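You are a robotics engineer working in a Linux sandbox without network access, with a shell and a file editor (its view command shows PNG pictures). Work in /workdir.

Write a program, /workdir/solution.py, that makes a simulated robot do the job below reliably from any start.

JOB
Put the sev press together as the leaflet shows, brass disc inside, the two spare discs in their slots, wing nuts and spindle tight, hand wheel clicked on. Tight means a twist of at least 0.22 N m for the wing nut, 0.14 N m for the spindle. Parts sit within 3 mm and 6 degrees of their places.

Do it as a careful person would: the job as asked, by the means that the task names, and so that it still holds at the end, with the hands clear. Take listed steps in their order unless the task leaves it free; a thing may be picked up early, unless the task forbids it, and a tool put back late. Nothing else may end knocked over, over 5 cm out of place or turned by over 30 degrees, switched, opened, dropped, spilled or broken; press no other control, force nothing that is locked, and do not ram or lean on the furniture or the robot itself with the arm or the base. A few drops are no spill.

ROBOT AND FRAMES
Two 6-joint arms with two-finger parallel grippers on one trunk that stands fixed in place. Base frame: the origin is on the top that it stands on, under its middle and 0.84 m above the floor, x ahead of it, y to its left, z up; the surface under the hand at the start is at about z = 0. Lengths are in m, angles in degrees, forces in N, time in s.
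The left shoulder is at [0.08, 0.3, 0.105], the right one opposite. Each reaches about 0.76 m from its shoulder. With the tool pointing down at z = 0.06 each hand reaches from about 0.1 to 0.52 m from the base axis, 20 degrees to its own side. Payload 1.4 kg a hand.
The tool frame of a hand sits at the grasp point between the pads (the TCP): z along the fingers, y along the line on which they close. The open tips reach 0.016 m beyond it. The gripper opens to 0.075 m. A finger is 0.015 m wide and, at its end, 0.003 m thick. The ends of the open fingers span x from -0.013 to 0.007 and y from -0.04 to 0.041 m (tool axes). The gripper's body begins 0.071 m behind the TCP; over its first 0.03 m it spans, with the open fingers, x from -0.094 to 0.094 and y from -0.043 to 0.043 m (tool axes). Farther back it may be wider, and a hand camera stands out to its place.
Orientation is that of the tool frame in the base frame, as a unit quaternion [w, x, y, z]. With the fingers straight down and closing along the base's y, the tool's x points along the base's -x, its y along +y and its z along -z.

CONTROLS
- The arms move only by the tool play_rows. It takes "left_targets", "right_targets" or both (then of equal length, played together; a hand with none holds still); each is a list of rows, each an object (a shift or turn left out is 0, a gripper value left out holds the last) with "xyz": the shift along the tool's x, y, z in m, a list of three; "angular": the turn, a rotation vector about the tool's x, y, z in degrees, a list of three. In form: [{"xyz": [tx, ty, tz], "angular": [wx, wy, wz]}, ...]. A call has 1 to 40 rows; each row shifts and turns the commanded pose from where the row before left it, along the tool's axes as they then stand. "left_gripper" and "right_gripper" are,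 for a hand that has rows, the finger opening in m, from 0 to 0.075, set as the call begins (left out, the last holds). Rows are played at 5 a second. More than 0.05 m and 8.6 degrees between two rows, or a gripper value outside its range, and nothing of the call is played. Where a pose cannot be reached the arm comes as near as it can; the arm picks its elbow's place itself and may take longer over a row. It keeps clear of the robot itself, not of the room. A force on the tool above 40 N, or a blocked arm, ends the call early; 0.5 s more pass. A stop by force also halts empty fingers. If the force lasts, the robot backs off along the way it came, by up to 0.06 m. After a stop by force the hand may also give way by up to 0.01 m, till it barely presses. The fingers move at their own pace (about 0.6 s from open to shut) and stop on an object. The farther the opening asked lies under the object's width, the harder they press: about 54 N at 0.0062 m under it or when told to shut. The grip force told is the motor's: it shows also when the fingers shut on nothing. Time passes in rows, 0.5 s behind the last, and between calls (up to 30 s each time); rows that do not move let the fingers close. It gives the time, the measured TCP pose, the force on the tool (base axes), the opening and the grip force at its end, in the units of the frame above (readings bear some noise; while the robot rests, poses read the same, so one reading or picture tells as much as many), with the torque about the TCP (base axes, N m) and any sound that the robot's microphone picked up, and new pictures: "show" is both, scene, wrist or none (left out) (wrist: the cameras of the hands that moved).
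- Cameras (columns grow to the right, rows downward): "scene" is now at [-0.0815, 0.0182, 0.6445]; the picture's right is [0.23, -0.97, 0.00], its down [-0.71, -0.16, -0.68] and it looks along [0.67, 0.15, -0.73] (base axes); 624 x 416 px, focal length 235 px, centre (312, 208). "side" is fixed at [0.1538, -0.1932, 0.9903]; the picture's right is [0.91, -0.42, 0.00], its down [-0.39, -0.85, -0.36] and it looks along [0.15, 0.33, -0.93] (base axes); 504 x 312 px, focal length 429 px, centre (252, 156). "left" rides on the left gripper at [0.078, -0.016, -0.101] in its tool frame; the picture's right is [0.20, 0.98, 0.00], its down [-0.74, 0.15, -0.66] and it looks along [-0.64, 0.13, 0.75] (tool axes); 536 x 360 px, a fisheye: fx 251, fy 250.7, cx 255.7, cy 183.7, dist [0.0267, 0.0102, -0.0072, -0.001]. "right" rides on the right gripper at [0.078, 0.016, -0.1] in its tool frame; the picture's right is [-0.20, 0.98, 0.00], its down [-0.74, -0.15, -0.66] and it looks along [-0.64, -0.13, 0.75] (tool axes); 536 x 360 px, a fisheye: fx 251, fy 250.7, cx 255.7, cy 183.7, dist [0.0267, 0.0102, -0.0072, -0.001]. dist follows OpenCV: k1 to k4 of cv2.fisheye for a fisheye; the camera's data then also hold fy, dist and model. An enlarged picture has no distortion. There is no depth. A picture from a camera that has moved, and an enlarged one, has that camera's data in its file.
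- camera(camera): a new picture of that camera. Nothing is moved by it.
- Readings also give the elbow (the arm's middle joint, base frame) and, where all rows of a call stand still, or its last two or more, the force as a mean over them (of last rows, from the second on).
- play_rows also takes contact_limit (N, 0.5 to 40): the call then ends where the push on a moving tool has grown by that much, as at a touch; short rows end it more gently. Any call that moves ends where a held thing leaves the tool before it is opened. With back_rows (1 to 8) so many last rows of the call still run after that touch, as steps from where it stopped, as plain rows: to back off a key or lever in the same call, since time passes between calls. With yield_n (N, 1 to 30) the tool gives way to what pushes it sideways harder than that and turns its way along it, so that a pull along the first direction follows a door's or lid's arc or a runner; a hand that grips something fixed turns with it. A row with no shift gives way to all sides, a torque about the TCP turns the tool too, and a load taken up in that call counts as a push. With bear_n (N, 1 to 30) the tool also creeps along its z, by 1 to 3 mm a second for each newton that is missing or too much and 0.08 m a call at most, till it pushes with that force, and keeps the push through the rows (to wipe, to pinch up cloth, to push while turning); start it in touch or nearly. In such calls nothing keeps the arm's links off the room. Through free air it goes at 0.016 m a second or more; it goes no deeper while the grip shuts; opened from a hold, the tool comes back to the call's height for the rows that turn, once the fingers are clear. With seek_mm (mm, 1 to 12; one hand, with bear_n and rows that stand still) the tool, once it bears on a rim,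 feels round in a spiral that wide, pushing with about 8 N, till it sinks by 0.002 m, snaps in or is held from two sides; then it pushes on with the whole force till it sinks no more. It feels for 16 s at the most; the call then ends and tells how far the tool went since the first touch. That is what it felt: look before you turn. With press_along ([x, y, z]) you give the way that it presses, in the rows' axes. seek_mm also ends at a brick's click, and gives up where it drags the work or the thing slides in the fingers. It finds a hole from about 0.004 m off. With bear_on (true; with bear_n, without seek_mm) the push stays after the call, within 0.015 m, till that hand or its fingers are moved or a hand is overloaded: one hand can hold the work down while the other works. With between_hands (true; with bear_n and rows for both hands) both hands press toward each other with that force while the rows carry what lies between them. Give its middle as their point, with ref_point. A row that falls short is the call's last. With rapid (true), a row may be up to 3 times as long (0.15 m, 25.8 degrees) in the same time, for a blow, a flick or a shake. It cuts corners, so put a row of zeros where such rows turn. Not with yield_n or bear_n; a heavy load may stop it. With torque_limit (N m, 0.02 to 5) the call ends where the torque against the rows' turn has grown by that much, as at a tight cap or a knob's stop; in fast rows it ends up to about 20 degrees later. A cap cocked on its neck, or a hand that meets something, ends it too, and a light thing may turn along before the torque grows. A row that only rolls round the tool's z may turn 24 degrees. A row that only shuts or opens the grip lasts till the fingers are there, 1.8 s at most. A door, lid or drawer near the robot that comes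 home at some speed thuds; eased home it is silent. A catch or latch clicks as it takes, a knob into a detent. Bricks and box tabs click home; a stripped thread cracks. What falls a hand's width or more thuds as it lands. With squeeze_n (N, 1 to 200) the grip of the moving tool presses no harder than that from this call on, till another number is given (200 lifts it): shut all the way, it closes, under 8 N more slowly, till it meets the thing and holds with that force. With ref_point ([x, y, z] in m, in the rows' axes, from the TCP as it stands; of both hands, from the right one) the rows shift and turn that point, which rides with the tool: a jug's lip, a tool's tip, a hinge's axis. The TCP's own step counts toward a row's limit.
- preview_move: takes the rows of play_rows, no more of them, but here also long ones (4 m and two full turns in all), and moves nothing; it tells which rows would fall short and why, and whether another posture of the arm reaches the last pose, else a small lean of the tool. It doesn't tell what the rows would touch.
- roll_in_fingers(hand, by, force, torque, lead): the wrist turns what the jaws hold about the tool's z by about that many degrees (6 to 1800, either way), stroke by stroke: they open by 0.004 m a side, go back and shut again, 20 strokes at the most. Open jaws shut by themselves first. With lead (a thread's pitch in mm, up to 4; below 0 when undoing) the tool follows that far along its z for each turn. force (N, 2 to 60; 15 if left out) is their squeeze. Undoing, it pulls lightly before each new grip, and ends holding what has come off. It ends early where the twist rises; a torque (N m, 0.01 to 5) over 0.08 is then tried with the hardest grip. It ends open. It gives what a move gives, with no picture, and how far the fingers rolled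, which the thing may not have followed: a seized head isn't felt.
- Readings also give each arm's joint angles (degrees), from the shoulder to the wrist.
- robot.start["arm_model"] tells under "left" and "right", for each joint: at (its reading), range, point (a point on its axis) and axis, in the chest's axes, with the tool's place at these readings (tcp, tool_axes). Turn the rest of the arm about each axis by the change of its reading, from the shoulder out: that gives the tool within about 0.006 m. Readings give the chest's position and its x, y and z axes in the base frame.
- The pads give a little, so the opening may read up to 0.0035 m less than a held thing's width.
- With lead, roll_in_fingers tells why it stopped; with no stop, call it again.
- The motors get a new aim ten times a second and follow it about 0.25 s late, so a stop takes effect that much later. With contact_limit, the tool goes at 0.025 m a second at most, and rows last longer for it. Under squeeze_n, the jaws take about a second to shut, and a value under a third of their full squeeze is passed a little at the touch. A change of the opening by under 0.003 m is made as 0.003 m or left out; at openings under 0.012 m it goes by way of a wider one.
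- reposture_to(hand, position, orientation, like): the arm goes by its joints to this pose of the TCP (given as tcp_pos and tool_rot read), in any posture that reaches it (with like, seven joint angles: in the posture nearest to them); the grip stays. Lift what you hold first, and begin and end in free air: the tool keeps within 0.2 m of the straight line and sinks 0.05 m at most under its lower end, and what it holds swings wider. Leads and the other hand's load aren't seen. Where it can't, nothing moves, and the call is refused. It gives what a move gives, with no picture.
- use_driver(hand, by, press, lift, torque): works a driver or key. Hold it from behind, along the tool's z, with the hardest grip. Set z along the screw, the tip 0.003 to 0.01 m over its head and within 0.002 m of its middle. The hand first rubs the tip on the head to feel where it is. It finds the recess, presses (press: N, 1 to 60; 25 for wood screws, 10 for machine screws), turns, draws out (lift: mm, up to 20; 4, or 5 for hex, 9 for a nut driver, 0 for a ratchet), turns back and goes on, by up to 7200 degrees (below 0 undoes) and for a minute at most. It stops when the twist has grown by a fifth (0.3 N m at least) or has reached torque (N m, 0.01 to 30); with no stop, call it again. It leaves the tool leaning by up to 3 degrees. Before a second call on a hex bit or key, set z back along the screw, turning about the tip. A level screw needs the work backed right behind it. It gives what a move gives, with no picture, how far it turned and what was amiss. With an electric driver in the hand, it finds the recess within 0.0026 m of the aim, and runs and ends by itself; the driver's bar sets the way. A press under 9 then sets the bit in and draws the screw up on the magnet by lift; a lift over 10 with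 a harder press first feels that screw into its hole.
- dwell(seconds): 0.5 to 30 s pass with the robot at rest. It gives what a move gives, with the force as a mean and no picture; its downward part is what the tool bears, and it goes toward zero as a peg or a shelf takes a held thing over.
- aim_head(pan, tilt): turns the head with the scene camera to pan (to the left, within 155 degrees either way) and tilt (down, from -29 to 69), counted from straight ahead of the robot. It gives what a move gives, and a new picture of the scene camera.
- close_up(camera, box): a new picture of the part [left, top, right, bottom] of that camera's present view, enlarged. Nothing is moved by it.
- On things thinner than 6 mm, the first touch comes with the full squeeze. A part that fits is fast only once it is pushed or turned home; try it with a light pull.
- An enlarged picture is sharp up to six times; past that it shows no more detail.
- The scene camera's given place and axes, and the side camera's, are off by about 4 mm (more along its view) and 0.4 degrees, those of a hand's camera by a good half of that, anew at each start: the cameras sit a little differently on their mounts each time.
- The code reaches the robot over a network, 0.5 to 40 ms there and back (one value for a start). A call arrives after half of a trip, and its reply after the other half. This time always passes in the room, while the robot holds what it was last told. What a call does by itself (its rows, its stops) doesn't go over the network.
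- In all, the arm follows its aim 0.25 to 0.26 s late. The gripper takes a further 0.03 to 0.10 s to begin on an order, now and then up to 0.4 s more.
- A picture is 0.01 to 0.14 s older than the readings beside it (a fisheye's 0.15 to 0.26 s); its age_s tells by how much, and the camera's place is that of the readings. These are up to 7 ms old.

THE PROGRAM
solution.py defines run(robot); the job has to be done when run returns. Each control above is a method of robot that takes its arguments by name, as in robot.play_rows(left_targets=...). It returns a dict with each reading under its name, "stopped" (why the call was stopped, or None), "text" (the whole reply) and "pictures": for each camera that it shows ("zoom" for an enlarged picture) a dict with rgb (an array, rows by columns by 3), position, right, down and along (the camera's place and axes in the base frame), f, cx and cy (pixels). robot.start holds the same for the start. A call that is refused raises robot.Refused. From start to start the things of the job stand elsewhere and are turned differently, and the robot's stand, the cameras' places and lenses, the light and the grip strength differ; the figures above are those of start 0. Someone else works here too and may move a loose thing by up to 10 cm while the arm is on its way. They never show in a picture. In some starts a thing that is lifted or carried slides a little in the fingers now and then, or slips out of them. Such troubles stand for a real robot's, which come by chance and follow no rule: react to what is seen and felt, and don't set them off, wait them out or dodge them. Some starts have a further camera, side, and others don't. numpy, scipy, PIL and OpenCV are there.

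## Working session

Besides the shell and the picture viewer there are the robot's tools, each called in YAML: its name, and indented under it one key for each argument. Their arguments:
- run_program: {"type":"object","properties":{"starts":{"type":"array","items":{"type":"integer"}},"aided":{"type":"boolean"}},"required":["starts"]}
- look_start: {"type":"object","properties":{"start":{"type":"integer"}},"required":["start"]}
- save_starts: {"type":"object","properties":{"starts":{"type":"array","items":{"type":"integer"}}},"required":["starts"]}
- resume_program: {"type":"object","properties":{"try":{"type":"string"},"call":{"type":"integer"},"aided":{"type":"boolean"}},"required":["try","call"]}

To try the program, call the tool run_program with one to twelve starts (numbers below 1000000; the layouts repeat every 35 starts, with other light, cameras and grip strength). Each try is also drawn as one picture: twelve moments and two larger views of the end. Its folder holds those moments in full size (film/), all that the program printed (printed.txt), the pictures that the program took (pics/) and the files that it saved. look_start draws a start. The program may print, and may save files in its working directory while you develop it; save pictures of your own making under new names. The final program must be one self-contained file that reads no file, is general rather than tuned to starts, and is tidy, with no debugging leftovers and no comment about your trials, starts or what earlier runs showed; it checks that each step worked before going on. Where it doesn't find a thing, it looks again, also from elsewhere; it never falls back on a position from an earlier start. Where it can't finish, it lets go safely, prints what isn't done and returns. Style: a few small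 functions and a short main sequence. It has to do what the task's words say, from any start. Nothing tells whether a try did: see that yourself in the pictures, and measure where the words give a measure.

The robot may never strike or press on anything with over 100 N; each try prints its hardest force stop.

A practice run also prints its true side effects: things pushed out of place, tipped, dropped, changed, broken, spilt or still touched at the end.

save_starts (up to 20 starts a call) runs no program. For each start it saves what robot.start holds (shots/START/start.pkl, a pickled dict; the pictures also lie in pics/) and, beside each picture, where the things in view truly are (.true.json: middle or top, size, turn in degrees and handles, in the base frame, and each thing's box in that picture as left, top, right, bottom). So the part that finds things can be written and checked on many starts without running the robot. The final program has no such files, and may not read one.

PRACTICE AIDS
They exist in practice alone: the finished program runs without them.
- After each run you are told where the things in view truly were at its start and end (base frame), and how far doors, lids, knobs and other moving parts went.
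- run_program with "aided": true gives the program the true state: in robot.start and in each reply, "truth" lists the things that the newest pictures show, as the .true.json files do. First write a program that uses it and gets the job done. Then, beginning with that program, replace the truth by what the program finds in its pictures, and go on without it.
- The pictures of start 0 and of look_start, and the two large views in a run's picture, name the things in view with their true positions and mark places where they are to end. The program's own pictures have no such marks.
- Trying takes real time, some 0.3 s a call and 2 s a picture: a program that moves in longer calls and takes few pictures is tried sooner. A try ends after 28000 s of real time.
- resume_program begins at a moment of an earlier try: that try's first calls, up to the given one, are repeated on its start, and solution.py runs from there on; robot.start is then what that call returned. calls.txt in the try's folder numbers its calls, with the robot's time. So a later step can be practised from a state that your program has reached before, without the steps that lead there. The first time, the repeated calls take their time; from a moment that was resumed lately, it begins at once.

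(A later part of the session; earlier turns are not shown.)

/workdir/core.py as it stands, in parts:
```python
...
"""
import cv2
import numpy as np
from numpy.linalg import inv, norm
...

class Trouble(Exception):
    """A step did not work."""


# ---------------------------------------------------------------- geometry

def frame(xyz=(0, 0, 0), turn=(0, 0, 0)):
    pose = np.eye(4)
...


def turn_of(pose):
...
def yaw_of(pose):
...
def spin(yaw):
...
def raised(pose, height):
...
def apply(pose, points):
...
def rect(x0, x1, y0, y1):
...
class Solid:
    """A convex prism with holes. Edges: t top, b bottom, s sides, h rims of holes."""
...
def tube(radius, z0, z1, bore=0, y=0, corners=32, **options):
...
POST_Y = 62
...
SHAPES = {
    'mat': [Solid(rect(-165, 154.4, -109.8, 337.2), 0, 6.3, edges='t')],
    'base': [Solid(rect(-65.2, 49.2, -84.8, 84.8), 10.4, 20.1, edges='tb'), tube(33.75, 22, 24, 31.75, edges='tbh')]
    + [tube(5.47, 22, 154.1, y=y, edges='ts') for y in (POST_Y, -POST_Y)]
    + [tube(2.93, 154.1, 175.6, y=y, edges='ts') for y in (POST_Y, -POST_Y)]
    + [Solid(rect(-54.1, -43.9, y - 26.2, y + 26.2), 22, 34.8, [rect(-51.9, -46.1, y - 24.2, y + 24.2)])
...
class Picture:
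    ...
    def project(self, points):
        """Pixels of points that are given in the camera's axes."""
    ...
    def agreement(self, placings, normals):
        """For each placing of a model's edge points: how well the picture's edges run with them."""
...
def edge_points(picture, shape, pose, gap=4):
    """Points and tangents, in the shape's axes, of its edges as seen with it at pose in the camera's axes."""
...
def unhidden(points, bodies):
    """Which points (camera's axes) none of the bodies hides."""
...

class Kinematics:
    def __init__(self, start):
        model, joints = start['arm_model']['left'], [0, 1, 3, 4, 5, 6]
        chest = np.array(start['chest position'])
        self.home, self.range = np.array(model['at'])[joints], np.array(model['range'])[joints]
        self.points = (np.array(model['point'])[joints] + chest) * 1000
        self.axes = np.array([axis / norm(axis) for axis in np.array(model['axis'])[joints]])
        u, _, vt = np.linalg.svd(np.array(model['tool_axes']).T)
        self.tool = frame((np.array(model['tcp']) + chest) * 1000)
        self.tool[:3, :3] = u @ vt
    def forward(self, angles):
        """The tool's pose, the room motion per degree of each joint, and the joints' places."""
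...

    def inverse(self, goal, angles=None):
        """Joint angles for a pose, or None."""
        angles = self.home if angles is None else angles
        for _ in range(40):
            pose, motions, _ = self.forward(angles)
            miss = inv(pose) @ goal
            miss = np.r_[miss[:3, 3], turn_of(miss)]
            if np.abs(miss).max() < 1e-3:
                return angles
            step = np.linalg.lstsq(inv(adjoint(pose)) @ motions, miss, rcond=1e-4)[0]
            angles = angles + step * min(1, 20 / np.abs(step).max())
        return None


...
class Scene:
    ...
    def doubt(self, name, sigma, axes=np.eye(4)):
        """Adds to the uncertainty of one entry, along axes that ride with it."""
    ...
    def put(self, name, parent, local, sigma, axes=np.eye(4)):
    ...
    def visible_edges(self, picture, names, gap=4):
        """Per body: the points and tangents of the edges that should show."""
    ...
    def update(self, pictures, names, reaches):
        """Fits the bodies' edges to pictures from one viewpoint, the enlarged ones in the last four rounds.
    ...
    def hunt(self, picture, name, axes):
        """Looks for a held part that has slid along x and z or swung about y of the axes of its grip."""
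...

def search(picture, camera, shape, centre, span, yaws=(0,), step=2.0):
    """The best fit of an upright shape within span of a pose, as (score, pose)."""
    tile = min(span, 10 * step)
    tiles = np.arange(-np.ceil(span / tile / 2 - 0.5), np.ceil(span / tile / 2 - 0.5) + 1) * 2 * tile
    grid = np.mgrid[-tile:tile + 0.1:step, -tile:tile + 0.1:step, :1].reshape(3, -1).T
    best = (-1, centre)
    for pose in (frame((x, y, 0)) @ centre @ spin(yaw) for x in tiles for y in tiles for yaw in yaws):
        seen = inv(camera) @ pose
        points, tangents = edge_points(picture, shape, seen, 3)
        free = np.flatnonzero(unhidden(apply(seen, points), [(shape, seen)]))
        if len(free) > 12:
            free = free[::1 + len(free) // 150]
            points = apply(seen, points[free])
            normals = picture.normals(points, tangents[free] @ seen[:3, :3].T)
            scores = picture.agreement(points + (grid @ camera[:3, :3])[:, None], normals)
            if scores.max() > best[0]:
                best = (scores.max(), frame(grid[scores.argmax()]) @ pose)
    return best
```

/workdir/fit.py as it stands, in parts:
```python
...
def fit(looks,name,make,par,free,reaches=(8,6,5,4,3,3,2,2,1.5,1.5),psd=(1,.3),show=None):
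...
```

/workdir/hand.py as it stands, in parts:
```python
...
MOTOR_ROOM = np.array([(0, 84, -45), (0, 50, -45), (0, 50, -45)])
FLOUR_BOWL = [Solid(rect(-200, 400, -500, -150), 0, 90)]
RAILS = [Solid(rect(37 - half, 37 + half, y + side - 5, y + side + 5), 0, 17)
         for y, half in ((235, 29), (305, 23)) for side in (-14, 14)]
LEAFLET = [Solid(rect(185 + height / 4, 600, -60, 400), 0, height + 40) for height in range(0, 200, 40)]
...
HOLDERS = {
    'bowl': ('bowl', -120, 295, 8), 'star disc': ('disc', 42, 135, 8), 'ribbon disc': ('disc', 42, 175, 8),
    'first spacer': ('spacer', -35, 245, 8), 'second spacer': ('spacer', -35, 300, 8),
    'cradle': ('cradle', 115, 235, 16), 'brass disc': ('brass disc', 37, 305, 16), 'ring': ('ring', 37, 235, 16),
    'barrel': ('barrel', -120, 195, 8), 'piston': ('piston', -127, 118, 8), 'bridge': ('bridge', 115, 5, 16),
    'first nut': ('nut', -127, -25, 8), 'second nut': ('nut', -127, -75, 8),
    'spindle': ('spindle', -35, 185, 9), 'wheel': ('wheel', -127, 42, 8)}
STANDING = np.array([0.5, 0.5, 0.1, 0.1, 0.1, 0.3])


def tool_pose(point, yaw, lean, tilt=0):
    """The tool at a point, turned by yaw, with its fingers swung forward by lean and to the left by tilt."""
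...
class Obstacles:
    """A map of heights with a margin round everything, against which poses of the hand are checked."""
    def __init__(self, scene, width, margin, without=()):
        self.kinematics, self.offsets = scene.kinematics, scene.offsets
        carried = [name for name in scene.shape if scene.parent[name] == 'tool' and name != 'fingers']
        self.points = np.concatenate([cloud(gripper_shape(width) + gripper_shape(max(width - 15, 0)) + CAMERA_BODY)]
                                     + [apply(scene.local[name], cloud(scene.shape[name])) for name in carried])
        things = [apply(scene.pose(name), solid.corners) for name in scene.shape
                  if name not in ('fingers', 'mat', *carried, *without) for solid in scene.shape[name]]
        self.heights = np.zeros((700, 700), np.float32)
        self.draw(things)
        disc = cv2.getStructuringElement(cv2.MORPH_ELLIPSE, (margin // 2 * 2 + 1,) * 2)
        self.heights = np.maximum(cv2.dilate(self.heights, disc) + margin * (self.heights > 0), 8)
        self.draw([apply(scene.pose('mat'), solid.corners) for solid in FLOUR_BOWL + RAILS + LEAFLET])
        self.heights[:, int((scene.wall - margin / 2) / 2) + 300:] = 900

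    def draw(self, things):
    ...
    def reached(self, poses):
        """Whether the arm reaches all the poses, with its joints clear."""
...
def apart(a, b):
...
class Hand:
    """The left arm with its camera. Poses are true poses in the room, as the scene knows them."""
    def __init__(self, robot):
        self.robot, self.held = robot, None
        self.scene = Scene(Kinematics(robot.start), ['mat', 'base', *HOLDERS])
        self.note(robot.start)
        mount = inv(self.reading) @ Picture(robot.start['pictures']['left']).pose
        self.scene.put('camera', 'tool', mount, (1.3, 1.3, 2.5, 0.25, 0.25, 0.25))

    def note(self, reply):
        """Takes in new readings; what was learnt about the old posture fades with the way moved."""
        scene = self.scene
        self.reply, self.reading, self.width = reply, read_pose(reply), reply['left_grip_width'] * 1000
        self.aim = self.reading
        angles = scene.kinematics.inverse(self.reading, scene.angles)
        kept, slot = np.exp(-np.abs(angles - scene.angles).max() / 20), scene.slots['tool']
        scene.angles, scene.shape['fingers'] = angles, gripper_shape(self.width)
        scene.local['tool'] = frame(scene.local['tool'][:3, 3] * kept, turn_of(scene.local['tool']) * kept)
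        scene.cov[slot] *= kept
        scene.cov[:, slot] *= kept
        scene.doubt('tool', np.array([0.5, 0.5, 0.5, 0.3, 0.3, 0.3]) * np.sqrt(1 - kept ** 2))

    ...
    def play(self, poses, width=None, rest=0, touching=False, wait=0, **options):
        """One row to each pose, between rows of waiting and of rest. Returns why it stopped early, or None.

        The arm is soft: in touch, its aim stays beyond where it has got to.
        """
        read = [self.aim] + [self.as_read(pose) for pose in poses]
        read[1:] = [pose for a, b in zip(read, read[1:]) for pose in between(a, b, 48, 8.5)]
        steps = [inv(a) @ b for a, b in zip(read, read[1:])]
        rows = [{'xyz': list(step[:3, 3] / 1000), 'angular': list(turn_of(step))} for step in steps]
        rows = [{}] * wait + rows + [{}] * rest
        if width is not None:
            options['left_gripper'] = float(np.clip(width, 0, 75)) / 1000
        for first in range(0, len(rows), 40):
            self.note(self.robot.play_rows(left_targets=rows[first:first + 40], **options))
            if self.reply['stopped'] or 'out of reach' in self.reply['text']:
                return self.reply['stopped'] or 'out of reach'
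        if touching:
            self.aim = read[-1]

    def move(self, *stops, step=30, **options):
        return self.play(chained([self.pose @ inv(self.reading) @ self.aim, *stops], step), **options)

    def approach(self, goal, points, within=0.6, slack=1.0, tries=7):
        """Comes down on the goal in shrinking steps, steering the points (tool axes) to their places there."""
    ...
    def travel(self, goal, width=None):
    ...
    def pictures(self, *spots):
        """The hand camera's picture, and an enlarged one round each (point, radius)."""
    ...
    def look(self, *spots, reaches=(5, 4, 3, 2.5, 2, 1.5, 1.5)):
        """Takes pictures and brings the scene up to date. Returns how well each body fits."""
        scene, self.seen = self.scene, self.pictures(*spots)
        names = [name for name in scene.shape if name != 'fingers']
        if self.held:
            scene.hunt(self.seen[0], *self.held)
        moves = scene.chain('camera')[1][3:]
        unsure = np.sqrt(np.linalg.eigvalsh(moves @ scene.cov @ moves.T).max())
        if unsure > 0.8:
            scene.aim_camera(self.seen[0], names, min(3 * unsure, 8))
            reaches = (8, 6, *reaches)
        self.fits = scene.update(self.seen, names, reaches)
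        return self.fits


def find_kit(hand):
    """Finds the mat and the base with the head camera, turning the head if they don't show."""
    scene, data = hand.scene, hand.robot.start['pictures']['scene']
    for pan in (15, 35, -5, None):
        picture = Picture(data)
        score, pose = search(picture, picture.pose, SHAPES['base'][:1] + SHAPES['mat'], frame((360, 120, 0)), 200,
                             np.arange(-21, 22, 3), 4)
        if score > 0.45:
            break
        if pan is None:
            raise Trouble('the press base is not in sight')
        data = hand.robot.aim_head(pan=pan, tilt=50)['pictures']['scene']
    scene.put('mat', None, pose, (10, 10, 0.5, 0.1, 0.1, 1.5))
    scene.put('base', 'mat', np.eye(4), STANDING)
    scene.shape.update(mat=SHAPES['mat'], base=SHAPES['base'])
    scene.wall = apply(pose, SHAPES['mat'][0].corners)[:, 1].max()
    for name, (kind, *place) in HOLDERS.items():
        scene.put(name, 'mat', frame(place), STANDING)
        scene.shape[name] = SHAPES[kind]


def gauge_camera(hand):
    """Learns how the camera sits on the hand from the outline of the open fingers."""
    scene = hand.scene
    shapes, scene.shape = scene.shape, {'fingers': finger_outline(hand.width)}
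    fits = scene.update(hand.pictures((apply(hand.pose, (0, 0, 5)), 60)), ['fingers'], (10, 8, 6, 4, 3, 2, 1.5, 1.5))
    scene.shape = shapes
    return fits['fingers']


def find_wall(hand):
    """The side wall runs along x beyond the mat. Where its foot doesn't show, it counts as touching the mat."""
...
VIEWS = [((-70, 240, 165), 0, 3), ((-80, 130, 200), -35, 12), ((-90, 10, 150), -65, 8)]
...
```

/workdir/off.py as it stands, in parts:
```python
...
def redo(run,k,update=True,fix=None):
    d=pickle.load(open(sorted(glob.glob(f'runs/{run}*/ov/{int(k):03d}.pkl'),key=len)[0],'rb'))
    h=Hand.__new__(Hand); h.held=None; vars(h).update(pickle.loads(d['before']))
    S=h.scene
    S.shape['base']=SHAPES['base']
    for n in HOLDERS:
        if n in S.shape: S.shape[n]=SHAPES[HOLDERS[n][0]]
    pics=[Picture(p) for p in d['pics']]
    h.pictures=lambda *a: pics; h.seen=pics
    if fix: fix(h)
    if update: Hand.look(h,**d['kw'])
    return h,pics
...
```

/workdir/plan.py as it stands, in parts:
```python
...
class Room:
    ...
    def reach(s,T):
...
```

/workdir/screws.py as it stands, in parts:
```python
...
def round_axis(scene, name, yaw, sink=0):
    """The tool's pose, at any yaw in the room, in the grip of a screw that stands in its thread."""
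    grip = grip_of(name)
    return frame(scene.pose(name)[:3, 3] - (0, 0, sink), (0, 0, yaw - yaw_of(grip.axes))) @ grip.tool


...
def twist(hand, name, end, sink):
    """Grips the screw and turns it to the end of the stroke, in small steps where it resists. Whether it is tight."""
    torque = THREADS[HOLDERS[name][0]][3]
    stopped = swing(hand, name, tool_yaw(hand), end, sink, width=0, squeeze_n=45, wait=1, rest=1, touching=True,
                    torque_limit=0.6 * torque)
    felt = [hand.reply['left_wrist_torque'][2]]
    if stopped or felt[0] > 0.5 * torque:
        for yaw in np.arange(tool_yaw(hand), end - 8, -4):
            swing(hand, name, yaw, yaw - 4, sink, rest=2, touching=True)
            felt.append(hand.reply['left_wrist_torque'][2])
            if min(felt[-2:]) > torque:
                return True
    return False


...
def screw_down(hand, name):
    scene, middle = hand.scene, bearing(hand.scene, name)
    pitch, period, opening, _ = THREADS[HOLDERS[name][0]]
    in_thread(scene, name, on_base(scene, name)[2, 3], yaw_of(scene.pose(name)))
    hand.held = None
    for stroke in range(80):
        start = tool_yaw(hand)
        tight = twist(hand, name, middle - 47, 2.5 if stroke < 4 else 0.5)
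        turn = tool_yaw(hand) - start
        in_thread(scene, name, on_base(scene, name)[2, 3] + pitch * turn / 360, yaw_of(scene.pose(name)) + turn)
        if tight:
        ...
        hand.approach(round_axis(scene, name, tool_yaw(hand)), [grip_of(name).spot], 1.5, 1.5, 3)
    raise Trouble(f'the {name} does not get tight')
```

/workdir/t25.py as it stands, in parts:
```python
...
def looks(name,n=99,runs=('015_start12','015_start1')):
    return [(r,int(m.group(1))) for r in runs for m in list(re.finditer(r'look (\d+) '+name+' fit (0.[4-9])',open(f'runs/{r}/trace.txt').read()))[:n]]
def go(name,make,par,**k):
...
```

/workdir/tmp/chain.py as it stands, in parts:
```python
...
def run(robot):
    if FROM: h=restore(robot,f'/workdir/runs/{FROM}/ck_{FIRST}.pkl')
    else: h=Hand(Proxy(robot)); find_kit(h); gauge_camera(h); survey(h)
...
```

```bash
cd /workdir; mkdir -p old; cp core.py hand.py skills.py screws.py dbg.py old/; python - <<'E'
s=open('core.py').read()
s=s.replace('''class Trouble(Exception):
    """A step did not work."""
''','''class Trouble(Exception):
    """A step did not work."""


class Slip(Trouble):
    """The fingers have lost their part."""
''')
s=s.replace('''class Kinematics:
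''','''JOINT_STIFFNESS = np.radians([80, 80, 80, 10, 10, 10]) * 1000


class Kinematics:
''')
s=s.replace('''    def inverse(self, goal, angles=None):''','''    def pressing(self, angles, point, force):
        """The aim at which the soft arm, stopped at these angles, presses straight down on a point."""
        motions = self.forward(angles)[1]
        lever = np.degrees(motions[2]) + np.cross(motions[3:].T, point)[:, 2]
        return self.forward(angles - force * lever / JOINT_STIFFNESS)[0]

    def inverse(self, goal, angles=None):''')
i=s.index('def search(')
s=s[:i]+'''def search(picture, camera, shape, centre, span, yaws=(0,), step=2.0, rises=(0,)):
    """Fits of an upright shape within span of a pose, as (score, pose): one for each tile, the best first."""
    tile = min(span, 10 * step)
    count = np.ceil(span / tile / 2 - 0.5) if span else 0
    tiles, ticks = np.arange(-count, count + 1) * 2 * tile, np.arange(-tile, tile + 0.1, step)
    grid = np.stack(np.meshgrid(ticks, ticks, rises), -1).reshape(-1, 3)
    best = {}
    for x, y, yaw in product(tiles, tiles, yaws):
        pose = frame((x, y, 0)) @ centre @ spin(yaw)
        seen = inv(camera) @ pose
        points, tangents = edge_points(picture, shape, seen, 3)
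        free = np.flatnonzero(unhidden(apply(seen, points), [(shape, seen)]))
        if len(free) > 12:
            free = free[::1 + len(free) // 150]
            points = apply(seen, points[free])
            normals = picture.normals(points, tangents[free] @ seen[:3, :3].T)
            scores = picture.agreement(points + (grid @ camera[:3, :3])[:, None], normals)
            if scores.max() > best.get((x, y), (-1,))[0]:
                best[x, y] = scores.max(), frame(grid[scores.argmax()]) @ pose
    return sorted(best.values(), key=lambda found: -found[0])
'''
s=s.replace('import cv2\n','from contextlib import suppress\nfrom itertools import product\n\nimport cv2\n',1)
open('core.py','w').write(s)

s=open('hand.py').read()
s=s.replace("""        self.heights = np.maximum(cv2.dilate(self.heights, disc) + margin * (self.heights > 0), 8)
        self.draw([apply(scene.pose('mat'), solid.corners) for solid in FLOUR_BOWL + RAILS + LEAFLET])
""","""        self.heights = cv2.dilate(self.heights, disc) + margin * (self.heights > 0).astype(np.float32)
        self.draw([apply(scene.pose('mat'), solid.corners) for solid in MAT + FLOUR_BOWL + RAILS + LEAFLET])
""")
s=s.replace("FLOUR_BOWL = [","MAT_TOP = 8\nMAT = [Solid(rect(-166, 155, -111, 338), 0, MAT_TOP)]\nFLOUR_BOWL = [",1)
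s=s.replace("STANDING = np.array([0.5, 0.5, 0.1, 0.1, 0.1, 0.3])\n","STANDING, MOVED = (0.5, 0.5, 0.1, 0.1, 0.1, 0.3), (2, 2, 0.1, 0.1, 0.1, 3)\nPRESENT = 0.35\n")
s=s.replace("        self.robot, self.held = robot, None\n","        self.robot, self.held, self.grip, self.heard = robot, None, None, ''\n")
s=s.replace("""        self.aim = self.reading
        angles = scene.kinematics.inverse(self.reading, scene.angles)""","""        self.aim, self.heard = self.reading, self.heard + str(reply.get('heard', ''))
        angles = scene.kinematics.inverse(self.reading, scene.angles)""")
s=s.replace("""            if self.reply['stopped'] or 'out of reach'""","""            self.check_hold()
            if self.reply['stopped'] or 'out of reach'""")
s=s.replace("""    def move(self, *stops""",'''    def check_hold(self):
        """A part that has left the fingers counts as standing on the mat below them, till it is found."""
        if self.held and self.width < 0.5 * self.grip.width:
            name, self.held = self.held, None
            below = inv(self.scene.pose('mat')) @ self.scene.pose(name)
            self.scene.put(name, 'mat', frame((*below[:2, 3], MAT_TOP), (0, 0, yaw_of(below))), MOVED)
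            raise Slip(f'the {name} is not in the fingers')

    def move(self, *stops''')
s=s.replace("scene.hunt(self.seen[0], *self.held)","scene.hunt(self.seen[0], self.held, self.grip.axes)")
s=s.replace("""np.arange(-21, 22, 3), 4)
""","""np.arange(-21, 22, 3), 4)[0]
""")
s=s.replace("""    scene.shape = shapes
    return fits['fingers']
""","""    scene.shape = shapes
""").replace("    fits = scene.update(hand.pictures((apply(hand.pose, (0, 0, 5)), 60))","    scene.update(hand.pictures((apply(hand.pose, (0, 0, 5)), 60))")
i=s.index('VIEWS = ')
s=s[:i]+'''VIEWS = [((-100, 140, 180), -20, 10), ((-70, 240, 165), 0, 3), ((-90, 10, 150), -65, 8)]


def view_from(hand, view, width=None):
    hand.travel(hand.scene.pose('mat') @ tool_pose(*view), width)
    return hand.look()


def survey(hand):
    """Looks over the kit from several sides, which also gauges the arm."""
    hand.look()
    view_from(hand, VIEWS[1])
    find_wall(hand)
    view_from(hand, VIEWS[0])
    view_from(hand, VIEWS[2])
'''
open('hand.py','w').write(s)
E
cat > skills.py <<'E'
from hand import *

# --------------------------------------------------------- finding and taking


class Grip:
    """How a part is taken: a point of the part goes to a spot of the pads, as seen at the part's seat.

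    The part looks the same again after a turn by period.
    """

    def __init__(self, point, yaw, lean, width, spot=(0, 8), tilt=0, squeeze=30, period=10):
        self.point, self.width, self.squeeze, self.period = np.array(point, float), width, squeeze, period
        self.spot = np.array([spot[0], 0, spot[1]], float)
        self.axes = frame(point, (0, 0, yaw))
        self.tool = tool_pose(point, yaw, lean, tilt) @ frame(-self.spot)


GRIPS = {
    'bowl': Grip((-30, 8, 19), -105, 0, 4, spot=(-3, 8), tilt=15),
    'disc': Grip((0, 0, 40), 0, 0, 3, period=180),
    'spacer': Grip((0, 0, 43), -30, 38, 19.7, spot=(0, 9)),
    'cradle': Grip((-19.8, -19.8, 12), -45, 31, 3.4, spot=(2.3, 11.3), squeeze=45, period=180),
    'brass disc': Grip((0, 0, 1.5), -90, 37, 51, spot=(2, 11), squeeze=20),
    'ring': Grip((0, 0, 2), -90, 37, 51, spot=(2, 11), squeeze=5),
    'barrel': Grip((0, 0, 58), -40, 18, 51),
    'piston': Grip((0, 0, 47), -40, 26, 14, spot=(0, 10)),
    'bridge': Grip((0, 0, 14), -62, 27, 25.8, spot=(2, 13), period=180),
    'nut': Grip((0, 0, 7), 0, 28, 14.4, spot=(2, 13), period=180),
    'spindle': Grip((0, 0, 39), -10, 30, 26.7, spot=(0, 9), period=30),
    'wheel': Grip((0, 0, 16), -35, 30, 45, spot=(0, 9), period=45),
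}


def grip_of(name):
    return GRIPS[HOLDERS[name][0]]


def spot_on(scene, name):
    """The middle and the radius of an enlarged picture of a body."""
    corners = np.concatenate([solid.corners for solid in scene.shape[name]])
    centre = (corners.min(0) + corners.max(0)) / 2
    return apply(scene.pose(name), centre), norm(corners - centre, axis=1).max() + 12


def guesses(hand, name):
    """Where a missed thing may stand on the mat or beside it: in its old place, shifted, or also turned."""
    scene, picture, was = hand.scene, hand.seen[0], hand.scene.local[name]
    camera = inv(scene.pose('mat')) @ scene.pose('camera')
    taken = [scene.local[other][:2, 3] for other, fit in hand.fits.items()
             if other != name and scene.parent[other] == 'mat' and fit > PRESENT]
    period, step = grip_of(name).period if name in HOLDERS else 60, max(3, 300 / spot_on(scene, name)[1])
    yield was
    for yaws in ((0,), np.arange(-period / 2, period / 2, step) if period > 10 else ()):
        found = []
        for floor in (MAT_TOP, 0):
            centre = frame((*was[:2, 3], floor if name in HOLDERS else floor - MAT_TOP), (0, 0, yaw_of(was)))
            for score, pose in search(picture, camera, scene.shape[name], centre, 110, yaws):
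                on_mat = (MAT[0].planes @ (*pose[:2, 3], 1, 1) < 0).all()
                if on_mat == (floor > 0) and all(norm(pose[:2, 3] - place) > 15 for place in taken):
                    found.append((score, pose))
        yield from (pose for _, pose in sorted(found, key=lambda item: -item[0])[:4])


def find_again(hand, name):
    """Checks the likely places of a missed thing in enlarged pictures. Whether it was found."""
    scene, was = hand.scene, hand.scene.local[name]
    for pose in guesses(hand, name):
        scene.put(name, 'mat', pose, MOVED)
        if hand.look(spot_on(scene, name)).get(name, 0) > PRESENT + 0.1:
            return True
    scene.put(name, 'mat', was, STANDING)
    return False


def locate(hand, name):
    """Makes sure from above where the base and the loose parts stand; for this part, also from other sides."""
    scene = hand.scene
    scene.doubt('base', (0.3, 0.3, 0, 0, 0, 0.2))
    for view in VIEWS:
        fits = view_from(hand, view, 20)
        missed = [thing for thing in ('base', *HOLDERS) if scene.parent[thing] == 'mat'
                  and fits.get(thing, thing != name) < PRESENT and not find_again(hand, thing)]
        if name not in missed and 'base' not in missed:
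            return
    raise Trouble('not in sight: ' + ', '.join(missed))


def best_turn(scene, name, opening):
    """Of the turns that leave a part looking the same, the one with the most room for the hand."""
    grip, part = grip_of(name), scene.pose(name)
    turns = sorted(range(0, 360, grip.period), key=lambda turn: abs(yaw_of(part @ spin(turn) @ grip.axes)))
    for margin in (14, 9, 5, 2, 0):
        obstacles = Obstacles(scene, opening, margin, without=[name])
        for turn in turns:
            poses = [raised(part @ spin(turn) @ grip.tool, height) for height in (0, 20, 45)]
            if all(map(obstacles.clear_for, poses)) and obstacles.reached(poses):
                return turn
    raise Trouble(f'no room to take the {name}')


def see(hand, name):
    if hand.look(spot_on(hand.scene, name)).get(name, 0) < PRESENT:
        raise Trouble(f'the {name} is not where it was thought to be')


def pick(hand, name):
    scene, grip = hand.scene, grip_of(name)
    opening = min(grip.width + 16, 75)
    scene.put(name, scene.parent[name], scene.local[name] @ spin(best_turn(scene, name, opening)), STANDING)
    hand.travel(raised(scene.pose(name) @ grip.tool, 45), opening)
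    see(hand, name)
    hand.move(raised(scene.pose(name) @ grip.tool, 12), step=12, rest=1)
    see(hand, name)
    hand.approach(scene.pose(name) @ grip.tool, [grip.spot], 0.7, 0.7)
    hand.play([], width=0, rest=6, squeeze_n=grip.squeeze)
    if not 0.5 * grip.width < hand.width < grip.width + 2.5:
        hand.play([], width=opening, rest=2)
        raise Trouble(f'the fingers have missed the {name}')
    held = inv(hand.pose) @ scene.pose(name)
    held[1, 3] -= apply(held, grip.point)[1]
    hand.held, hand.grip, hand.taken_at = name, grip, scene.pose(name)
    scene.put(name, 'tool', held, (0.4, 0.3, 0.4, 0.7, 1.5, 1), grip.axes)
    hand.look(spot_on(scene, name))
    hand.move(raised(hand.pose, 45), step=12)


def release(hand):
    """Stops pressing and opens the fingers a little."""
    hand.move(hand.pose, touching=True)
    hand.held = None
    hand.play([], width=hand.grip.width + 8, rest=2, touching=True)


def put_back(hand):
    scene, name = hand.scene, hand.held
    goal = hand.taken_at @ inv(scene.local[name])
    hand.travel(raised(goal, 45))
    hand.look(spot_on(scene, name))
    for height in (28, 14, 1):
        hand.approach(raised(hand.taken_at @ inv(scene.local[name]), height), [scene.local[name][:3, 3]])
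    hand.move(raised(hand.pose, -3), touching=True)
    release(hand)
    scene.put(name, 'mat', inv(scene.pose('mat')) @ hand.taken_at, MOVED)


# ------------------------------------------------------------------- placing

class Seat:
    """Where a part ends on the base. Heights of its foot: clear of all, where it starts in, where it is let go."""

    def __init__(self, x, y, z, clear, entry, release, yaw=0, tilt=0, keys=((0, 0, 0),)):
        self.pose, self.clear, self.entry, self.release = frame((x, y, z), (0, 0, yaw)), clear, entry, release
        self.tilt, self.keys = frame(turn=(tilt, 0, 0)), np.array(keys, float)

    def at(self, height):
        return raised(self.pose, height - self.pose[2, 3]) @ self.tilt


HOLES = ((0, POST_Y, 0), (0, -POST_Y, 0))
# In the order of the leaflet.
SEATS = {
    'bowl': Seat(0, 0, 22, 45, 24, 22),
    'star disc': Seat(-49, 32, 22, 48, 35, 22, yaw=-90, tilt=2),
    'ribbon disc': Seat(-49, -32, 22, 48, 35, 22, yaw=-90, tilt=2),
    'first spacer': Seat(0, -POST_Y, 22, 186, 155, 44),
    'second spacer': Seat(0, POST_Y, 22, 186, 155, 44),
    'cradle': Seat(0, 0, 72, 186, 155, 73, keys=HOLES),
    'brass disc': Seat(0, 0, 77.6, 115, 99, 94.5, tilt=18),
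    'ring': Seat(0, 0, 80.6, 115, 99, 94.5, tilt=18),
    'barrel': Seat(0, 0, 83.7, 105, 90.5, 83.7),
    'piston': Seat(0, 0, 80.6, 167, 153, 99),
    'bridge': Seat(0, 0, 155, 188, 176.5, 155, keys=HOLES),
    'first nut': Seat(0, POST_Y, 163.3, 190, 176, 169, yaw=10),
    'second nut': Seat(0, -POST_Y, 163.3, 190, 176, 169, yaw=-10),
    'spindle': Seat(0, 0, 143.5, 185, 173, 153.5),
    'wheel': Seat(0, 0, 191.3, 218, 204, 193),
}


def on_base(scene, name):
    return inv(scene.pose('base')) @ scene.pose(name)


def holding_at(scene, name, height):
    """The tool's pose that puts the held part in line with its seat, its foot at this height."""
    return scene.pose('base') @ SEATS[name].at(height) @ inv(scene.local[name])


def line_up(hand, name, height, within=0.5, aside=(0, 0)):
    scene = hand.scene
    hand.approach(frame((*aside, 0)) @ holding_at(scene, name, height), apply(scene.local[name], SEATS[name].keys), within)


def look_at_seat(hand, name):
    scene, seat = hand.scene, SEATS[name]
    return hand.look(spot_on(scene, name), (apply(scene.pose('base') @ seat.at(seat.entry), seat.keys[0]), 30))


def bring(hand, name):
    """Carries the held part over its seat."""
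    scene, seat = hand.scene, SEATS[name]
    hand.travel(holding_at(scene, name, seat.clear))
    scene.doubt(name, (0.5, 0.2, 0.5, 0.3, 1, 0.5), hand.grip.axes)
    look_at_seat(hand, name)
    line_up(hand, name, seat.clear - 4, 1.3)


def press_in(hand, name, direction):
    """Presses the lined-up part down; if it catches on the rim, slides it to and fro there. Whether it went in."""
    scene, seat, start = hand.scene, SEATS[name], hand.pose
    side = apply(spin(direction), (5, 0, 0))
    sweep = [frame(k * side) @ raised(start, -6) for k in (0, -1, 1, 0)]
    for stops in ([], sweep):
        hand.move(*stops, raised(start, -12), step=2, touching=True, rest=1)
        if on_base(scene, name)[2, 3] < max(seat.entry - 4, (seat.entry + seat.release) / 2):
            return True
    return False


def insert(hand, name):
    """Lines the held part up over the rim of its seat and lowers it in; if it catches, lifts it and tries again."""
    scene, seat = hand.scene, SEATS[name]
    for count in range(10):
        hand.move(holding_at(scene, name, seat.entry + 8), step=6)
        look_at_seat(hand, name)
        line_up(hand, name, seat.entry + 2, aside=apply(spin(137 * count), (0.5 * np.sqrt(count), 0, 0))[:2])
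        if press_in(hand, name, yaw_of(scene.pose(name) @ hand.grip.axes) + 60 * count):
            hand.move(holding_at(scene, name, seat.release - 3), step=8, touching=True, rest=1)
            return
        scene.doubt(name, (0.2, 0.1, 0.2, 0.3, 0.7, 0.3), hand.grip.axes)
    hand.move(holding_at(scene, name, seat.clear), step=8)
    raise Trouble(f'the {name} does not go in')


def dip(hand, name):
    """A flat part as wide as the cup goes in with its far edge first, up to the cup's wall."""
    scene, seat = hand.scene, SEATS[name]
    hand.move(holding_at(scene, name, seat.entry + 4), step=6)
    look_at_seat(hand, name)
    line_up(hand, name, seat.release, aside=(0, 1))
    hand.move(frame((0, -3, 0)) @ hand.pose, touching=True, rest=1)


def check_seat(hand, name):
    """Lifts the empty hand and looks whether the part sits in its seat."""
    scene, seat = hand.scene, SEATS[name]
    scene.put(name, 'base', seat.pose, (1, 1, 1.5, 1.5, 1.5, 2))
    hand.move(raised(hand.pose, 25), step=8, rest=1)
    see(hand, name)
    off = inv(seat.pose) @ on_base(scene, name)
    if norm(off[:3, 3]) > 2.8 or norm(turn_of(off)[:2]) > 5.5:
        raise Trouble(f'the {name} does not sit right')


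def click_on(hand, name):
    """Presses the held part straight down, harder and harder, till it clicks."""
    scene, start, hand.heard = hand.scene, hand.pose, ''
    angles, point = scene.angles + scene.offsets, scene.pose(name)[:3, 3]
    hand.play([], width=0, rest=2, squeeze_n=55, touching=True)
    for force in range(8, 41, 4):
        if 'snap' not in hand.heard:
            hand.move(scene.kinematics.pressing(angles, point, force) @ scene.local['tool'], step=4, rest=1, touching=True)
    hand.move(start, step=8, rest=1, touching=True)
    if 'snap' not in hand.heard:
        hand.move(holding_at(scene, name, SEATS[name].clear), step=8)
        raise Trouble(f'the {name} does not click on')


# ------------------------------------------------------------------ screwing

# Pitch, the turn after which a grip fits again, the opening that clears the part, and the torque to reach.
THREADS = {'nut': (1, 90, 46, 0.4), 'spindle': (1.5, 30, 40, 0.3)}


def tool_yaw(hand):
    return yaw_of(hand.pose @ spin(90)) - 90


def round_axis(scene, name, yaw, sink=0):
    """The tool's pose, at any yaw in the room, in the grip of a screw that stands in its thread."""
    grip = grip_of(name)
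    return frame(scene.pose(name)[:3, 3] - (0, 0, sink), (0, 0, yaw - yaw_of(grip.axes))) @ grip.tool


def swing(hand, name, start, end, sink=0, **options):
    yaws = np.linspace(start, end, 1 + int(np.ceil(abs(end - start) / 8)))[1:]
    return hand.play([round_axis(hand.scene, name, yaw, sink) for yaw in yaws], **options)


def twist(hand, name, end, sink):
    """Grips the screw and turns it to the end of the stroke, in small steps where it resists. Whether it is tight."""
    torque = THREADS[HOLDERS[name][0]][3]
    stopped = swing(hand, name, tool_yaw(hand), end, sink, width=0, squeeze_n=45, wait=1, rest=1, touching=True,
                    torque_limit=0.6 * torque)
    felt = [hand.reply['left_wrist_torque'][2]]
    if stopped or felt[0] > 0.5 * torque:
        for yaw in np.arange(tool_yaw(hand), end - 8, -4):
            swing(hand, name, yaw, yaw - 4, sink, rest=2, touching=True)
            felt.append(hand.reply['left_wrist_torque'][2])
            if min(felt[-2:]) > torque:
                return True
    return False


def in_thread(scene, name, height, yaw):
    pose = frame((*SEATS[name].pose[:2, 3], height), (0, 0, yaw - yaw_of(scene.pose('base'))))
    scene.put(name, 'base', pose, (0.15, 0.15, 0.6, 0.3, 0.3, 5))


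def follow_screw(hand, name):
    """Looks how far the screw has got; it may have lagged behind the fingers, or have sunk."""
    scene = hand.scene
    hand.look(spot_on(scene, name))
    pose = scene.pose(name)
    lags = np.arange(-9, 40, 3) if HOLDERS[name][0] == 'nut' else (0,)
    found = search(hand.seen[0], scene.pose('camera'), scene.shape[name], pose, 0, lags, rises=np.arange(-6, 6, 0.5))[0][1]
    if apart(found, pose) > 15 or abs(found[2, 3] - pose[2, 3]) > 2 or hand.fits.get(name, 0) < PRESENT:
        in_thread(scene, name, (inv(scene.pose('base')) @ found)[2, 3], yaw_of(found))
        see(hand, name)


def screw_down(hand, name):
    """Turns the screw down in strokes about the direction from the shoulder, where the wrist has most room."""
    scene, seat = hand.scene, SEATS[name]
    pitch, period, opening, _ = THREADS[HOLDERS[name][0]]
    x, y, _ = scene.pose(name)[:3, 3] - scene.kinematics.points[0]
    middle, hand.held = np.degrees(np.arctan2(y, x)), None
    in_thread(scene, name, on_base(scene, name)[2, 3], yaw_of(scene.pose(name)))
    for _ in range(60):
        start, height = tool_yaw(hand), on_base(scene, name)[2, 3]
        tight = twist(hand, name, middle - 47, 2.5 if height > seat.release - 1 else 0.5)
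        turn = tool_yaw(hand) - start
        in_thread(scene, name, height + pitch * turn / 360, yaw_of(scene.pose(name)) + turn)
        swing(hand, name, tool_yaw(hand), middle + 44, width=opening, wait=1, rest=1)
        follow_screw(hand, name)
        if tight and on_base(scene, name)[2, 3] < seat.pose[2, 3] + 2:
            hand.move(raised(hand.pose, 25), step=8)
            return
        yaw = middle + 57 - (middle + 57 - yaw_of(scene.pose(name) @ hand.grip.axes)) % period
        if abs(yaw - tool_yaw(hand)) > 5:
            swing(hand, name, tool_yaw(hand), yaw)
        hand.approach(round_axis(scene, name, tool_yaw(hand)), [hand.grip.spot], 1.5, 1.5, 3)
    raise Trouble(f'the {name} does not get tight')


# ------------------------------------------------------------------- the job

def mount(hand, name):
    kind = HOLDERS[name][0]
    locate(hand, name)
    pick(hand, name)
    bring(hand, name)
    if kind in THREADS:
        insert(hand, name)
        screw_down(hand, name)
        return
    with suppress(Slip):
        (dip if kind in ('brass disc', 'ring') else insert)(hand, name)
        if kind == 'wheel':
            click_on(hand, name)
        release(hand)
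    check_seat(hand, name)


def back_off(hand):
    """Sets down what the hand holds where it was taken, and lifts the hand."""
    with suppress(Trouble, hand.robot.Refused):
        if hand.held:
            put_back(hand)
    with suppress(Trouble, hand.robot.Refused):
        hand.move(raised(hand.pose, 40), step=10)


def persist(hand, name, tries=4):
    for left in reversed(range(tries)):
        try:
            return mount(hand, name)
        except (Trouble, hand.robot.Refused) as trouble:
            print(f'{name}: {trouble}')
            back_off(hand)
            if not left or hand.held:
                raise


def run(robot):
    hand, left = Hand(robot), list(SEATS)
    try:
        find_kit(hand)
        gauge_camera(hand)
        survey(hand)
        while left:
            persist(hand, left[0])
            left.pop(0)
        view_from(hand, VIEWS[0])
    except (Trouble, robot.Refused) as trouble:
        print(f'Stopped: {trouble}.')
    print('Not done: ' + ', '.join(left) if left else 'The press is put together.')
E
rm screws.py; cat > dbg.py <<'E'
# development helpers: overlays, truth comparison, saving state
import pickle, time, sys, os
import hand as H
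import skills as K
from skills import *
from mont import mont
np.set_printoptions(precision=2,suppress=True,linewidth=200)
N=[0]; T0=time.time(); CUR=[None]
def overlay(scene,pic,names=None):
    im=pic.data['rgb'][...,::-1].copy(); im=cv2.convertScaleAbs(im,alpha=max(1,95/im.mean()))
    view=inv(scene.pose('camera'))
    for n,(P,_) in scene.visible_edges(pic,names or list(k for k in scene.shape if k!='fingers'),5).items():
        for u,v in (pic.project(apply(view@scene.pose(n),P))-.5).round().astype(int): im[v,u]=(255,0,255)
    return im
def rel(scene,name,to='base'):
    E=inv(scene.pose(to))@scene.pose(name); return np.r_[E[:3,3],turn_of(E)]
def vec(E): return np.r_[E[:3,3],turn_of(E)]
def state(hand):
    return pickle.dumps({k:v for k,v in vars(hand).items() if k not in('robot','seen','reply')})
def log(*a): print(*a,file=open('trace.txt','a'))
def fmt(v,n=1): return '['+' '.join(f'{x:.{n}f}' for x in v)+']'
_look=Hand.look; _play=Hand.play
def look(self,*a,**k):
    before=state(self); p0=self.pose; f=_look(self,*a,**k); N[0]+=1; os.makedirs('ov',exist_ok=True); S=self.scene; n=CUR[0]
    pickle.dump(dict(before=before,pics=[p.data for p in self.seen],kw=k),open(f'ov/{N[0]:03d}.pkl','wb'))
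    who=sys._getframe(1).f_code.co_name; who=sys._getframe(2).f_code.co_name if who in('see','look_at_seat') else who
    print(f"look {N[0]} {who} t={self.reply['time']:.0f} d={vec(inv(p0)@self.pose)}",' '.join(f'{n[:3]+n[-2:]}:{v*100:.0f}' for n,v in sorted(f.items())),file=open('looks.txt','a'))
    if n: log(f"   look {N[0]} {who} {n} fit {f.get(n,0):.2f} base {f.get('base',0):.2f} at {fmt(rel(S,n))}", f"inhand {fmt(np.r_[apply(S.local[n],K.grip_of(n).point)-K.grip_of(n).spot,turn_of(S.local[n]@K.grip_of(n).tool)])}" if S.parent[n]=='tool' else '')
    return f
def play(self,poses,width=None,rest=0,**k):
    st='RAISED'
    try: st=_play(self,poses,width,rest,**k)
    finally:
        S=self.scene; r=self.reply; n=self.held or 'tool'
        who=sys._getframe(1).f_code.co_name; who=sys._getframe(2).f_code.co_name if who in('move','swing') else who
        log(f"#{self.robot.n} t{r['time']:.0f} {who} n{len(poses)} {n} {fmt(rel(S,n))} miss {fmt((self.pose-poses[-1])[:3,3]) if len(poses) else ''} w{self.width:.1f}/{r['left_grip_force']:.0f} F{fmt(r['left_wrist_force'])} Tz{r['left_wrist_torque'][2]}",(st or '')[:60],r['stopped'] if st=='RAISED' else '',r.get('heard',''))
    if st and 'torque grew' not in st: print('STOP',self.robot.n,st[:90])
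    return st
class Proxy:
    def __init__(s,r,n=0): s.r=r; s.n=n; s.truth=None; s.start=r.start; s.Refused=r.Refused
    def __getattr__(s,k):
        def f(**a):
            s.n+=1; r=getattr(s.r,k)(**a)
            if r.get('truth') and k=='camera': s.truth=r['truth']
            return r
        return f
def checkpoint(h,name):
    CUR[0]=name; pickle.dump((h.robot.n,N[0],state(h)),open(f'ck_{name}.pkl','wb')); log('=====',name,h.robot.n,f'real {time.time()-T0:.0f}')
def restore(robot,path):
    n,N[0],st=pickle.load(open(path,'rb')); h=Hand.__new__(Hand); vars(h).update(pickle.loads(st)); h.robot=Proxy(robot,n); h.reply=robot.start
    for k in HOLDERS: h.scene.shape[k]=SHAPES[HOLDERS[k][0]]
    return h
_persist=K.persist
def persist(h,name):
    checkpoint(h,name); _persist(h,name); line=f"{name} #{h.robot.n} t{h.reply['time']:.0f} {fmt(rel(h.scene,name))} {h.fits.get(name,0):.2f}"; log('DONE',line)
    if h.robot.truth: log('TRUTH',[(t['name'],t['centre'],t['foot_top_z'],t['tilt']) for t in h.robot.truth if t.get('tilt')])
def install():
    Hand.look=look; Hand.play=play; K.persist=persist
def go(robot,FROM=None,FIRST='bowl',LAST='wheel'):
    install()
    if not FROM and LAST=='wheel': return K.run(Proxy(robot))
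    if FROM: h=restore(robot,f'/workdir/runs/{FROM}/ck_{FIRST}.pkl')
    else: h=Hand(Proxy(robot)); find_kit(h); gauge_camera(h); survey(h)
    L=list(SEATS)
    for n in L[L.index(FIRST):L.index(LAST)+1]: persist(h,n)
    checkpoint(h,L[min(L.index(LAST)+1,14)])
E
cat > solution.py <<'E'
import sys; sys.path.insert(0,'/workdir')
import dbg
def run(robot): dbg.go(robot)
E
python - <<'E'
s=open('/workdir/off.py').read()
s=s.replace("    S=h.scene\n","    S=h.scene\n    if isinstance(h.held,tuple):\n        import skills; h.held=h.held[0]; h.grip=skills.grip_of(h.held)\n",1)
open('/workdir/off.py','w').write(s)
E
cat > t32.py <<'E'
# offline test of guesses() on the moved barrel, and of the nut search
from off import *
import skills as K,dbg,time
h,p=redo('017_start12',55); t=time.time()
for g in K.guesses(h,'barrel'): print(dbg.fmt(dbg.vec(g)),round(time.time()-t,1))
h,p=redo('017_start12',3); S=h.scene
for n in ('first nut','bridge','wheel','piston','first spacer'):
    S.local[n]=frame((40,-50,0))@S.local[n]; t=time.time(); print(n,HOLDERS[n][1:],[(dbg.fmt(dbg.vec(g)[[0,1,2,5]],0),round(time.time()-t)) for g in K.guesses(h,n)])
for run,ks in (('019_start12',range(82,106)),('022_start12',range(128,134))):
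  for k in ks:
    h,p=redo(run,k); S=h.scene; pose=S.pose('first nut'); r=search(p[0],S.pose('camera'),SHAPES['nut'],pose,0,np.arange(-30,40,3),rises=np.arange(-6,6,.5))
    if r: print(f"{h.fits.get('first nut',0):.2f}/{r[0][0]:.2f}",dbg.fmt(dbg.vec(inv(pose)@r[0][1])[[2,5]]),end='; ')
E
python t32.py
```

```text
[-116.8 195.5 8.0 0.0 0.0 40.1] 0.0
[-102.8 289.5 8.0 0.0 0.0 40.1] 0.4
[-100.8 295.5 8.0 0.0 0.0 40.1] 0.4
[-190.8 57.5 0.0 0.0 0.0 40.1] 0.4
[-96.8 293.5 8.0 0.0 0.0 40.1] 0.4
first nut (-127, -25, 8) [('[-87 -75 8 0]', 0), ('[-127 -25 8 0]', 0), ('[-203 -31 0 0]', 0), ('[-131 -13 8 0]', 0), ('[29 -127 0 0]', 0), ('[-163 49 8 84]', 5), ('[-185 -15 0 -90]', 5), ('[-127 -25 8 -22]', 5), ('[-185 -15 0 -90]', 5)]
bridge (115, 5, 16) [('[155 -45 16 -0]', 0), ('[125 1 8 -0]', 1), ('[185 41 0 -0]', 1), ('[179 59 0 -0]', 1), ('[239 33 0 -0]', 1), ('[125 1 8 1]', 30), ('[179 59 0 4]', 30), ('[183 39 0 8]', 30), ('[189 15 0 11]', 30)]
wheel (-127, 42, 8) [('[-87 -8 8 -0]', 0), ('[-127 42 8 -0]', 0), ('[-227 -10 0 -0]', 0), ('[23 70 8 -0]', 0), ('[-125 60 8 -0]', 0), ('[-127 40 8 1]', 1), ('[-227 -16 0 -23]', 1), ('[25 70 8 9]', 1), ('[-131 52 8 -23]', 1)]
piston (-127, 118, 8) [('[-87 68 8 -0]', 0), ('[-127 118 8 -0]', 0), ('[-187 -32 0 -0]', 0), ('[-171 50 0 -0]', 0), ('[-187 -34 0 -0]', 0)]
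first spacer (-35, 245, 8) [('[5 195 8 -0]', 0), ('[-35 245 8 -0]', 0), ('[-59 277 8 -0]', 0), ('[-123 135 8 -0]', 0), ('[75 169 8 -0]', 0)]
0.50/0.54 [0.0 -12.0]; 0.59/0.38 [-3.5 15.0]; 0.50/0.52 [0.0 -6.0]; 0.63/0.35 [-3.5 21.0]; 0.50/0.53 [0.0 -3.0]; 0.61/0.28 [-3.0 18.0]; 0.52/0.54 [0.0 0.0]; 0.64/0.33 [-5.5 15.0]; 0.52/0.51 [0.0 -12.0]; 0.63/0.36 [-4.5 3.0]; 0.53/0.47 [0.0 -0.0]; 0.60/0.33 [-4.0 21.0]; 0.54/0.49 [-1.0 6.0]; 0.63/0.34 [-4.5 18.0]; 0.53/0.43 [-0.5 -0.0]; 0.62/0.32 [-4.0 21.0]; 0.54/0.43 [-0.5 -6.0]; 0.62/0.37 [-5.0 24.0]; 0.55/0.46 [0.0 3.0]; 0.63/0.40 [-4.0 21.0]; 0.56/0.48 [-0.5 3.0]; 0.64/0.37 [-4.0 21.0]; 0.55/0.51 [-0.5 -3.0]; 0.65/0.40 [0.5 21.0]; 0.45/0.24 [-4.5 30.0]; 0.46/0.29 [-2.0 24.0]; 0.45/0.29 [-1.0 24.0]; 0.48/0.30 [-1.5 18.0]; 0.47/0.22 [-2.0 21.0]; 0.46/0.23 [0.0 36.0]; 
```

```bash
cd /workdir; cat > t33.py <<'E'
from off import *
import time
for run,ks in (('019_start12',(84,85,96,97,104,105)),):
  for k in ks:
    h0,p=redo(run,k); ref=h0.scene.local['first nut']; out=[]
    for d in (-36,-24,-16,-8,0,8,16,24,36):
        def fix(h): h.scene.put('first nut','base',ref@spin(d),(0.15,0.15,0.6,0.3,0.3,5))
        t=time.time(); h,p=redo(run,k,fix=fix); out.append(f"{d}:{h.fits['first nut']:.2f}@{yaw_of(inv(ref)@h.scene.local['first nut']):.0f}")
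    print(k,*out,round(time.time()-t,1))
E
python t33.py; python t23.py 019_start12:104:1 019_start12:105:1
```

```text
84 -36:0.36@-31 -24:0.47@-13 -16:0.56@-8 -8:0.54@-3 0:0.51@0 8:0.52@7 16:0.53@10 24:0.46@19 36:0.39@33 0.2
85 -36:0.36@-32 -24:0.39@-20 -16:0.39@-20 -8:0.44@-9 0:0.64@0 8:0.63@0 16:0.46@16 24:0.41@22 36:0.40@36 0.1
96 -36:0.38@-29 -24:0.48@-14 -16:0.53@-8 -8:0.57@-3 0:0.54@1 8:0.52@7 16:0.52@11 24:0.48@19 36:0.48@28 0.1
97 -36:0.37@-31 -24:0.35@-26 -16:0.39@-19 -8:0.48@-8 0:0.62@-0 8:0.62@0 16:0.45@16 24:0.41@21 36:0.37@31 0.1
104 -36:0.39@-29 -24:0.50@-13 -16:0.55@-8 -8:0.58@-2 0:0.56@0 8:0.56@9 16:0.54@11 24:0.51@17 36:0.46@29 0.1
105 -36:0.37@-33 -24:0.39@-21 -16:0.39@-21 -8:0.48@-10 0:0.65@0 8:0.44@10 16:0.45@15 24:0.45@21 36:0.37@34 0.2
```

View /workdir/tmp/a.png

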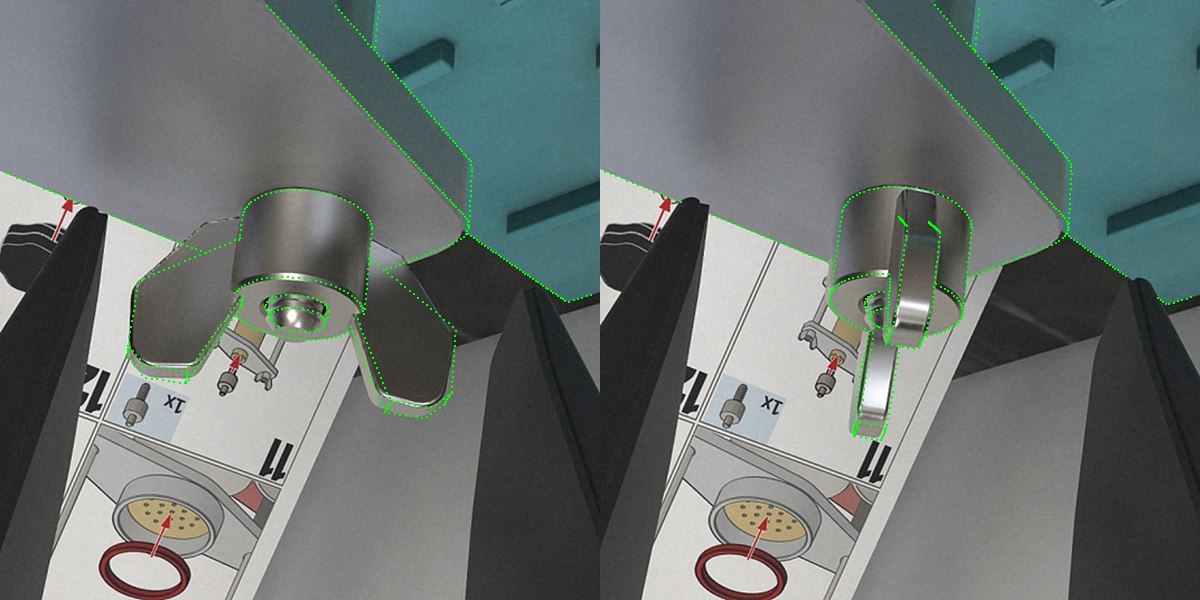

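```bash
cd /workdir; cat > t34.py <<'E'
from t25 import *
import json
TR={84:None}
L=[('019_start12',k) for k in (77,78,79,80,81,84,85,88,92,96,97,100,104,105)]
mk=lambda r,h,b,z0,x1,z1,x2,z2,z3,x4,z4,x5,z6,t:[tube(r,0,h,b)]+[Solid(np.array([(6,z0),(x1,z1),(x2,z2),(x2,z3),(x4,z4),(x5,z4),(6,z6)]),-t,t,pose=spin(a)@UPRIGHT) for a in (0,180)]
s=io.StringIO()
with contextlib.redirect_stdout(s): p=fit(L,'first nut',mk,dict(r=7.2,h=10.5,b=3.47,z0=0.5,x1=11.5,z1=3,x2=17.1,z2=11,z3=18.2,x4=15.1,z4=20.2,x5=10.7,z6=10.5,t=1.6),'r h b z0 x1 z1 x2 z2 z3 x4 z4 x5 z6 t'.split(),reaches=(6,5,4,3,3,2,2,1.5,1.5,1.5),psd=(.3,2),show=[(1,1),(9,1),(12,1),(13,1)])
print(s.getvalue().split('\n')[0])
E
python t34.py
```

```text
fit 0.697 r=7.28(0.01) h=10.80(0.02) b=3.91(0.02) z0=1.06(0.10) x1=10.77(0.08) z1=2.56(0.08) x2=17.17(0.03) z2=11.34(0.07) z3=16.13(0.18) x4=16.08(0.04) z4=19.82(0.03) x5=9.66(0.03) z6=10.81(0.07) t=1.64(0.01)
```

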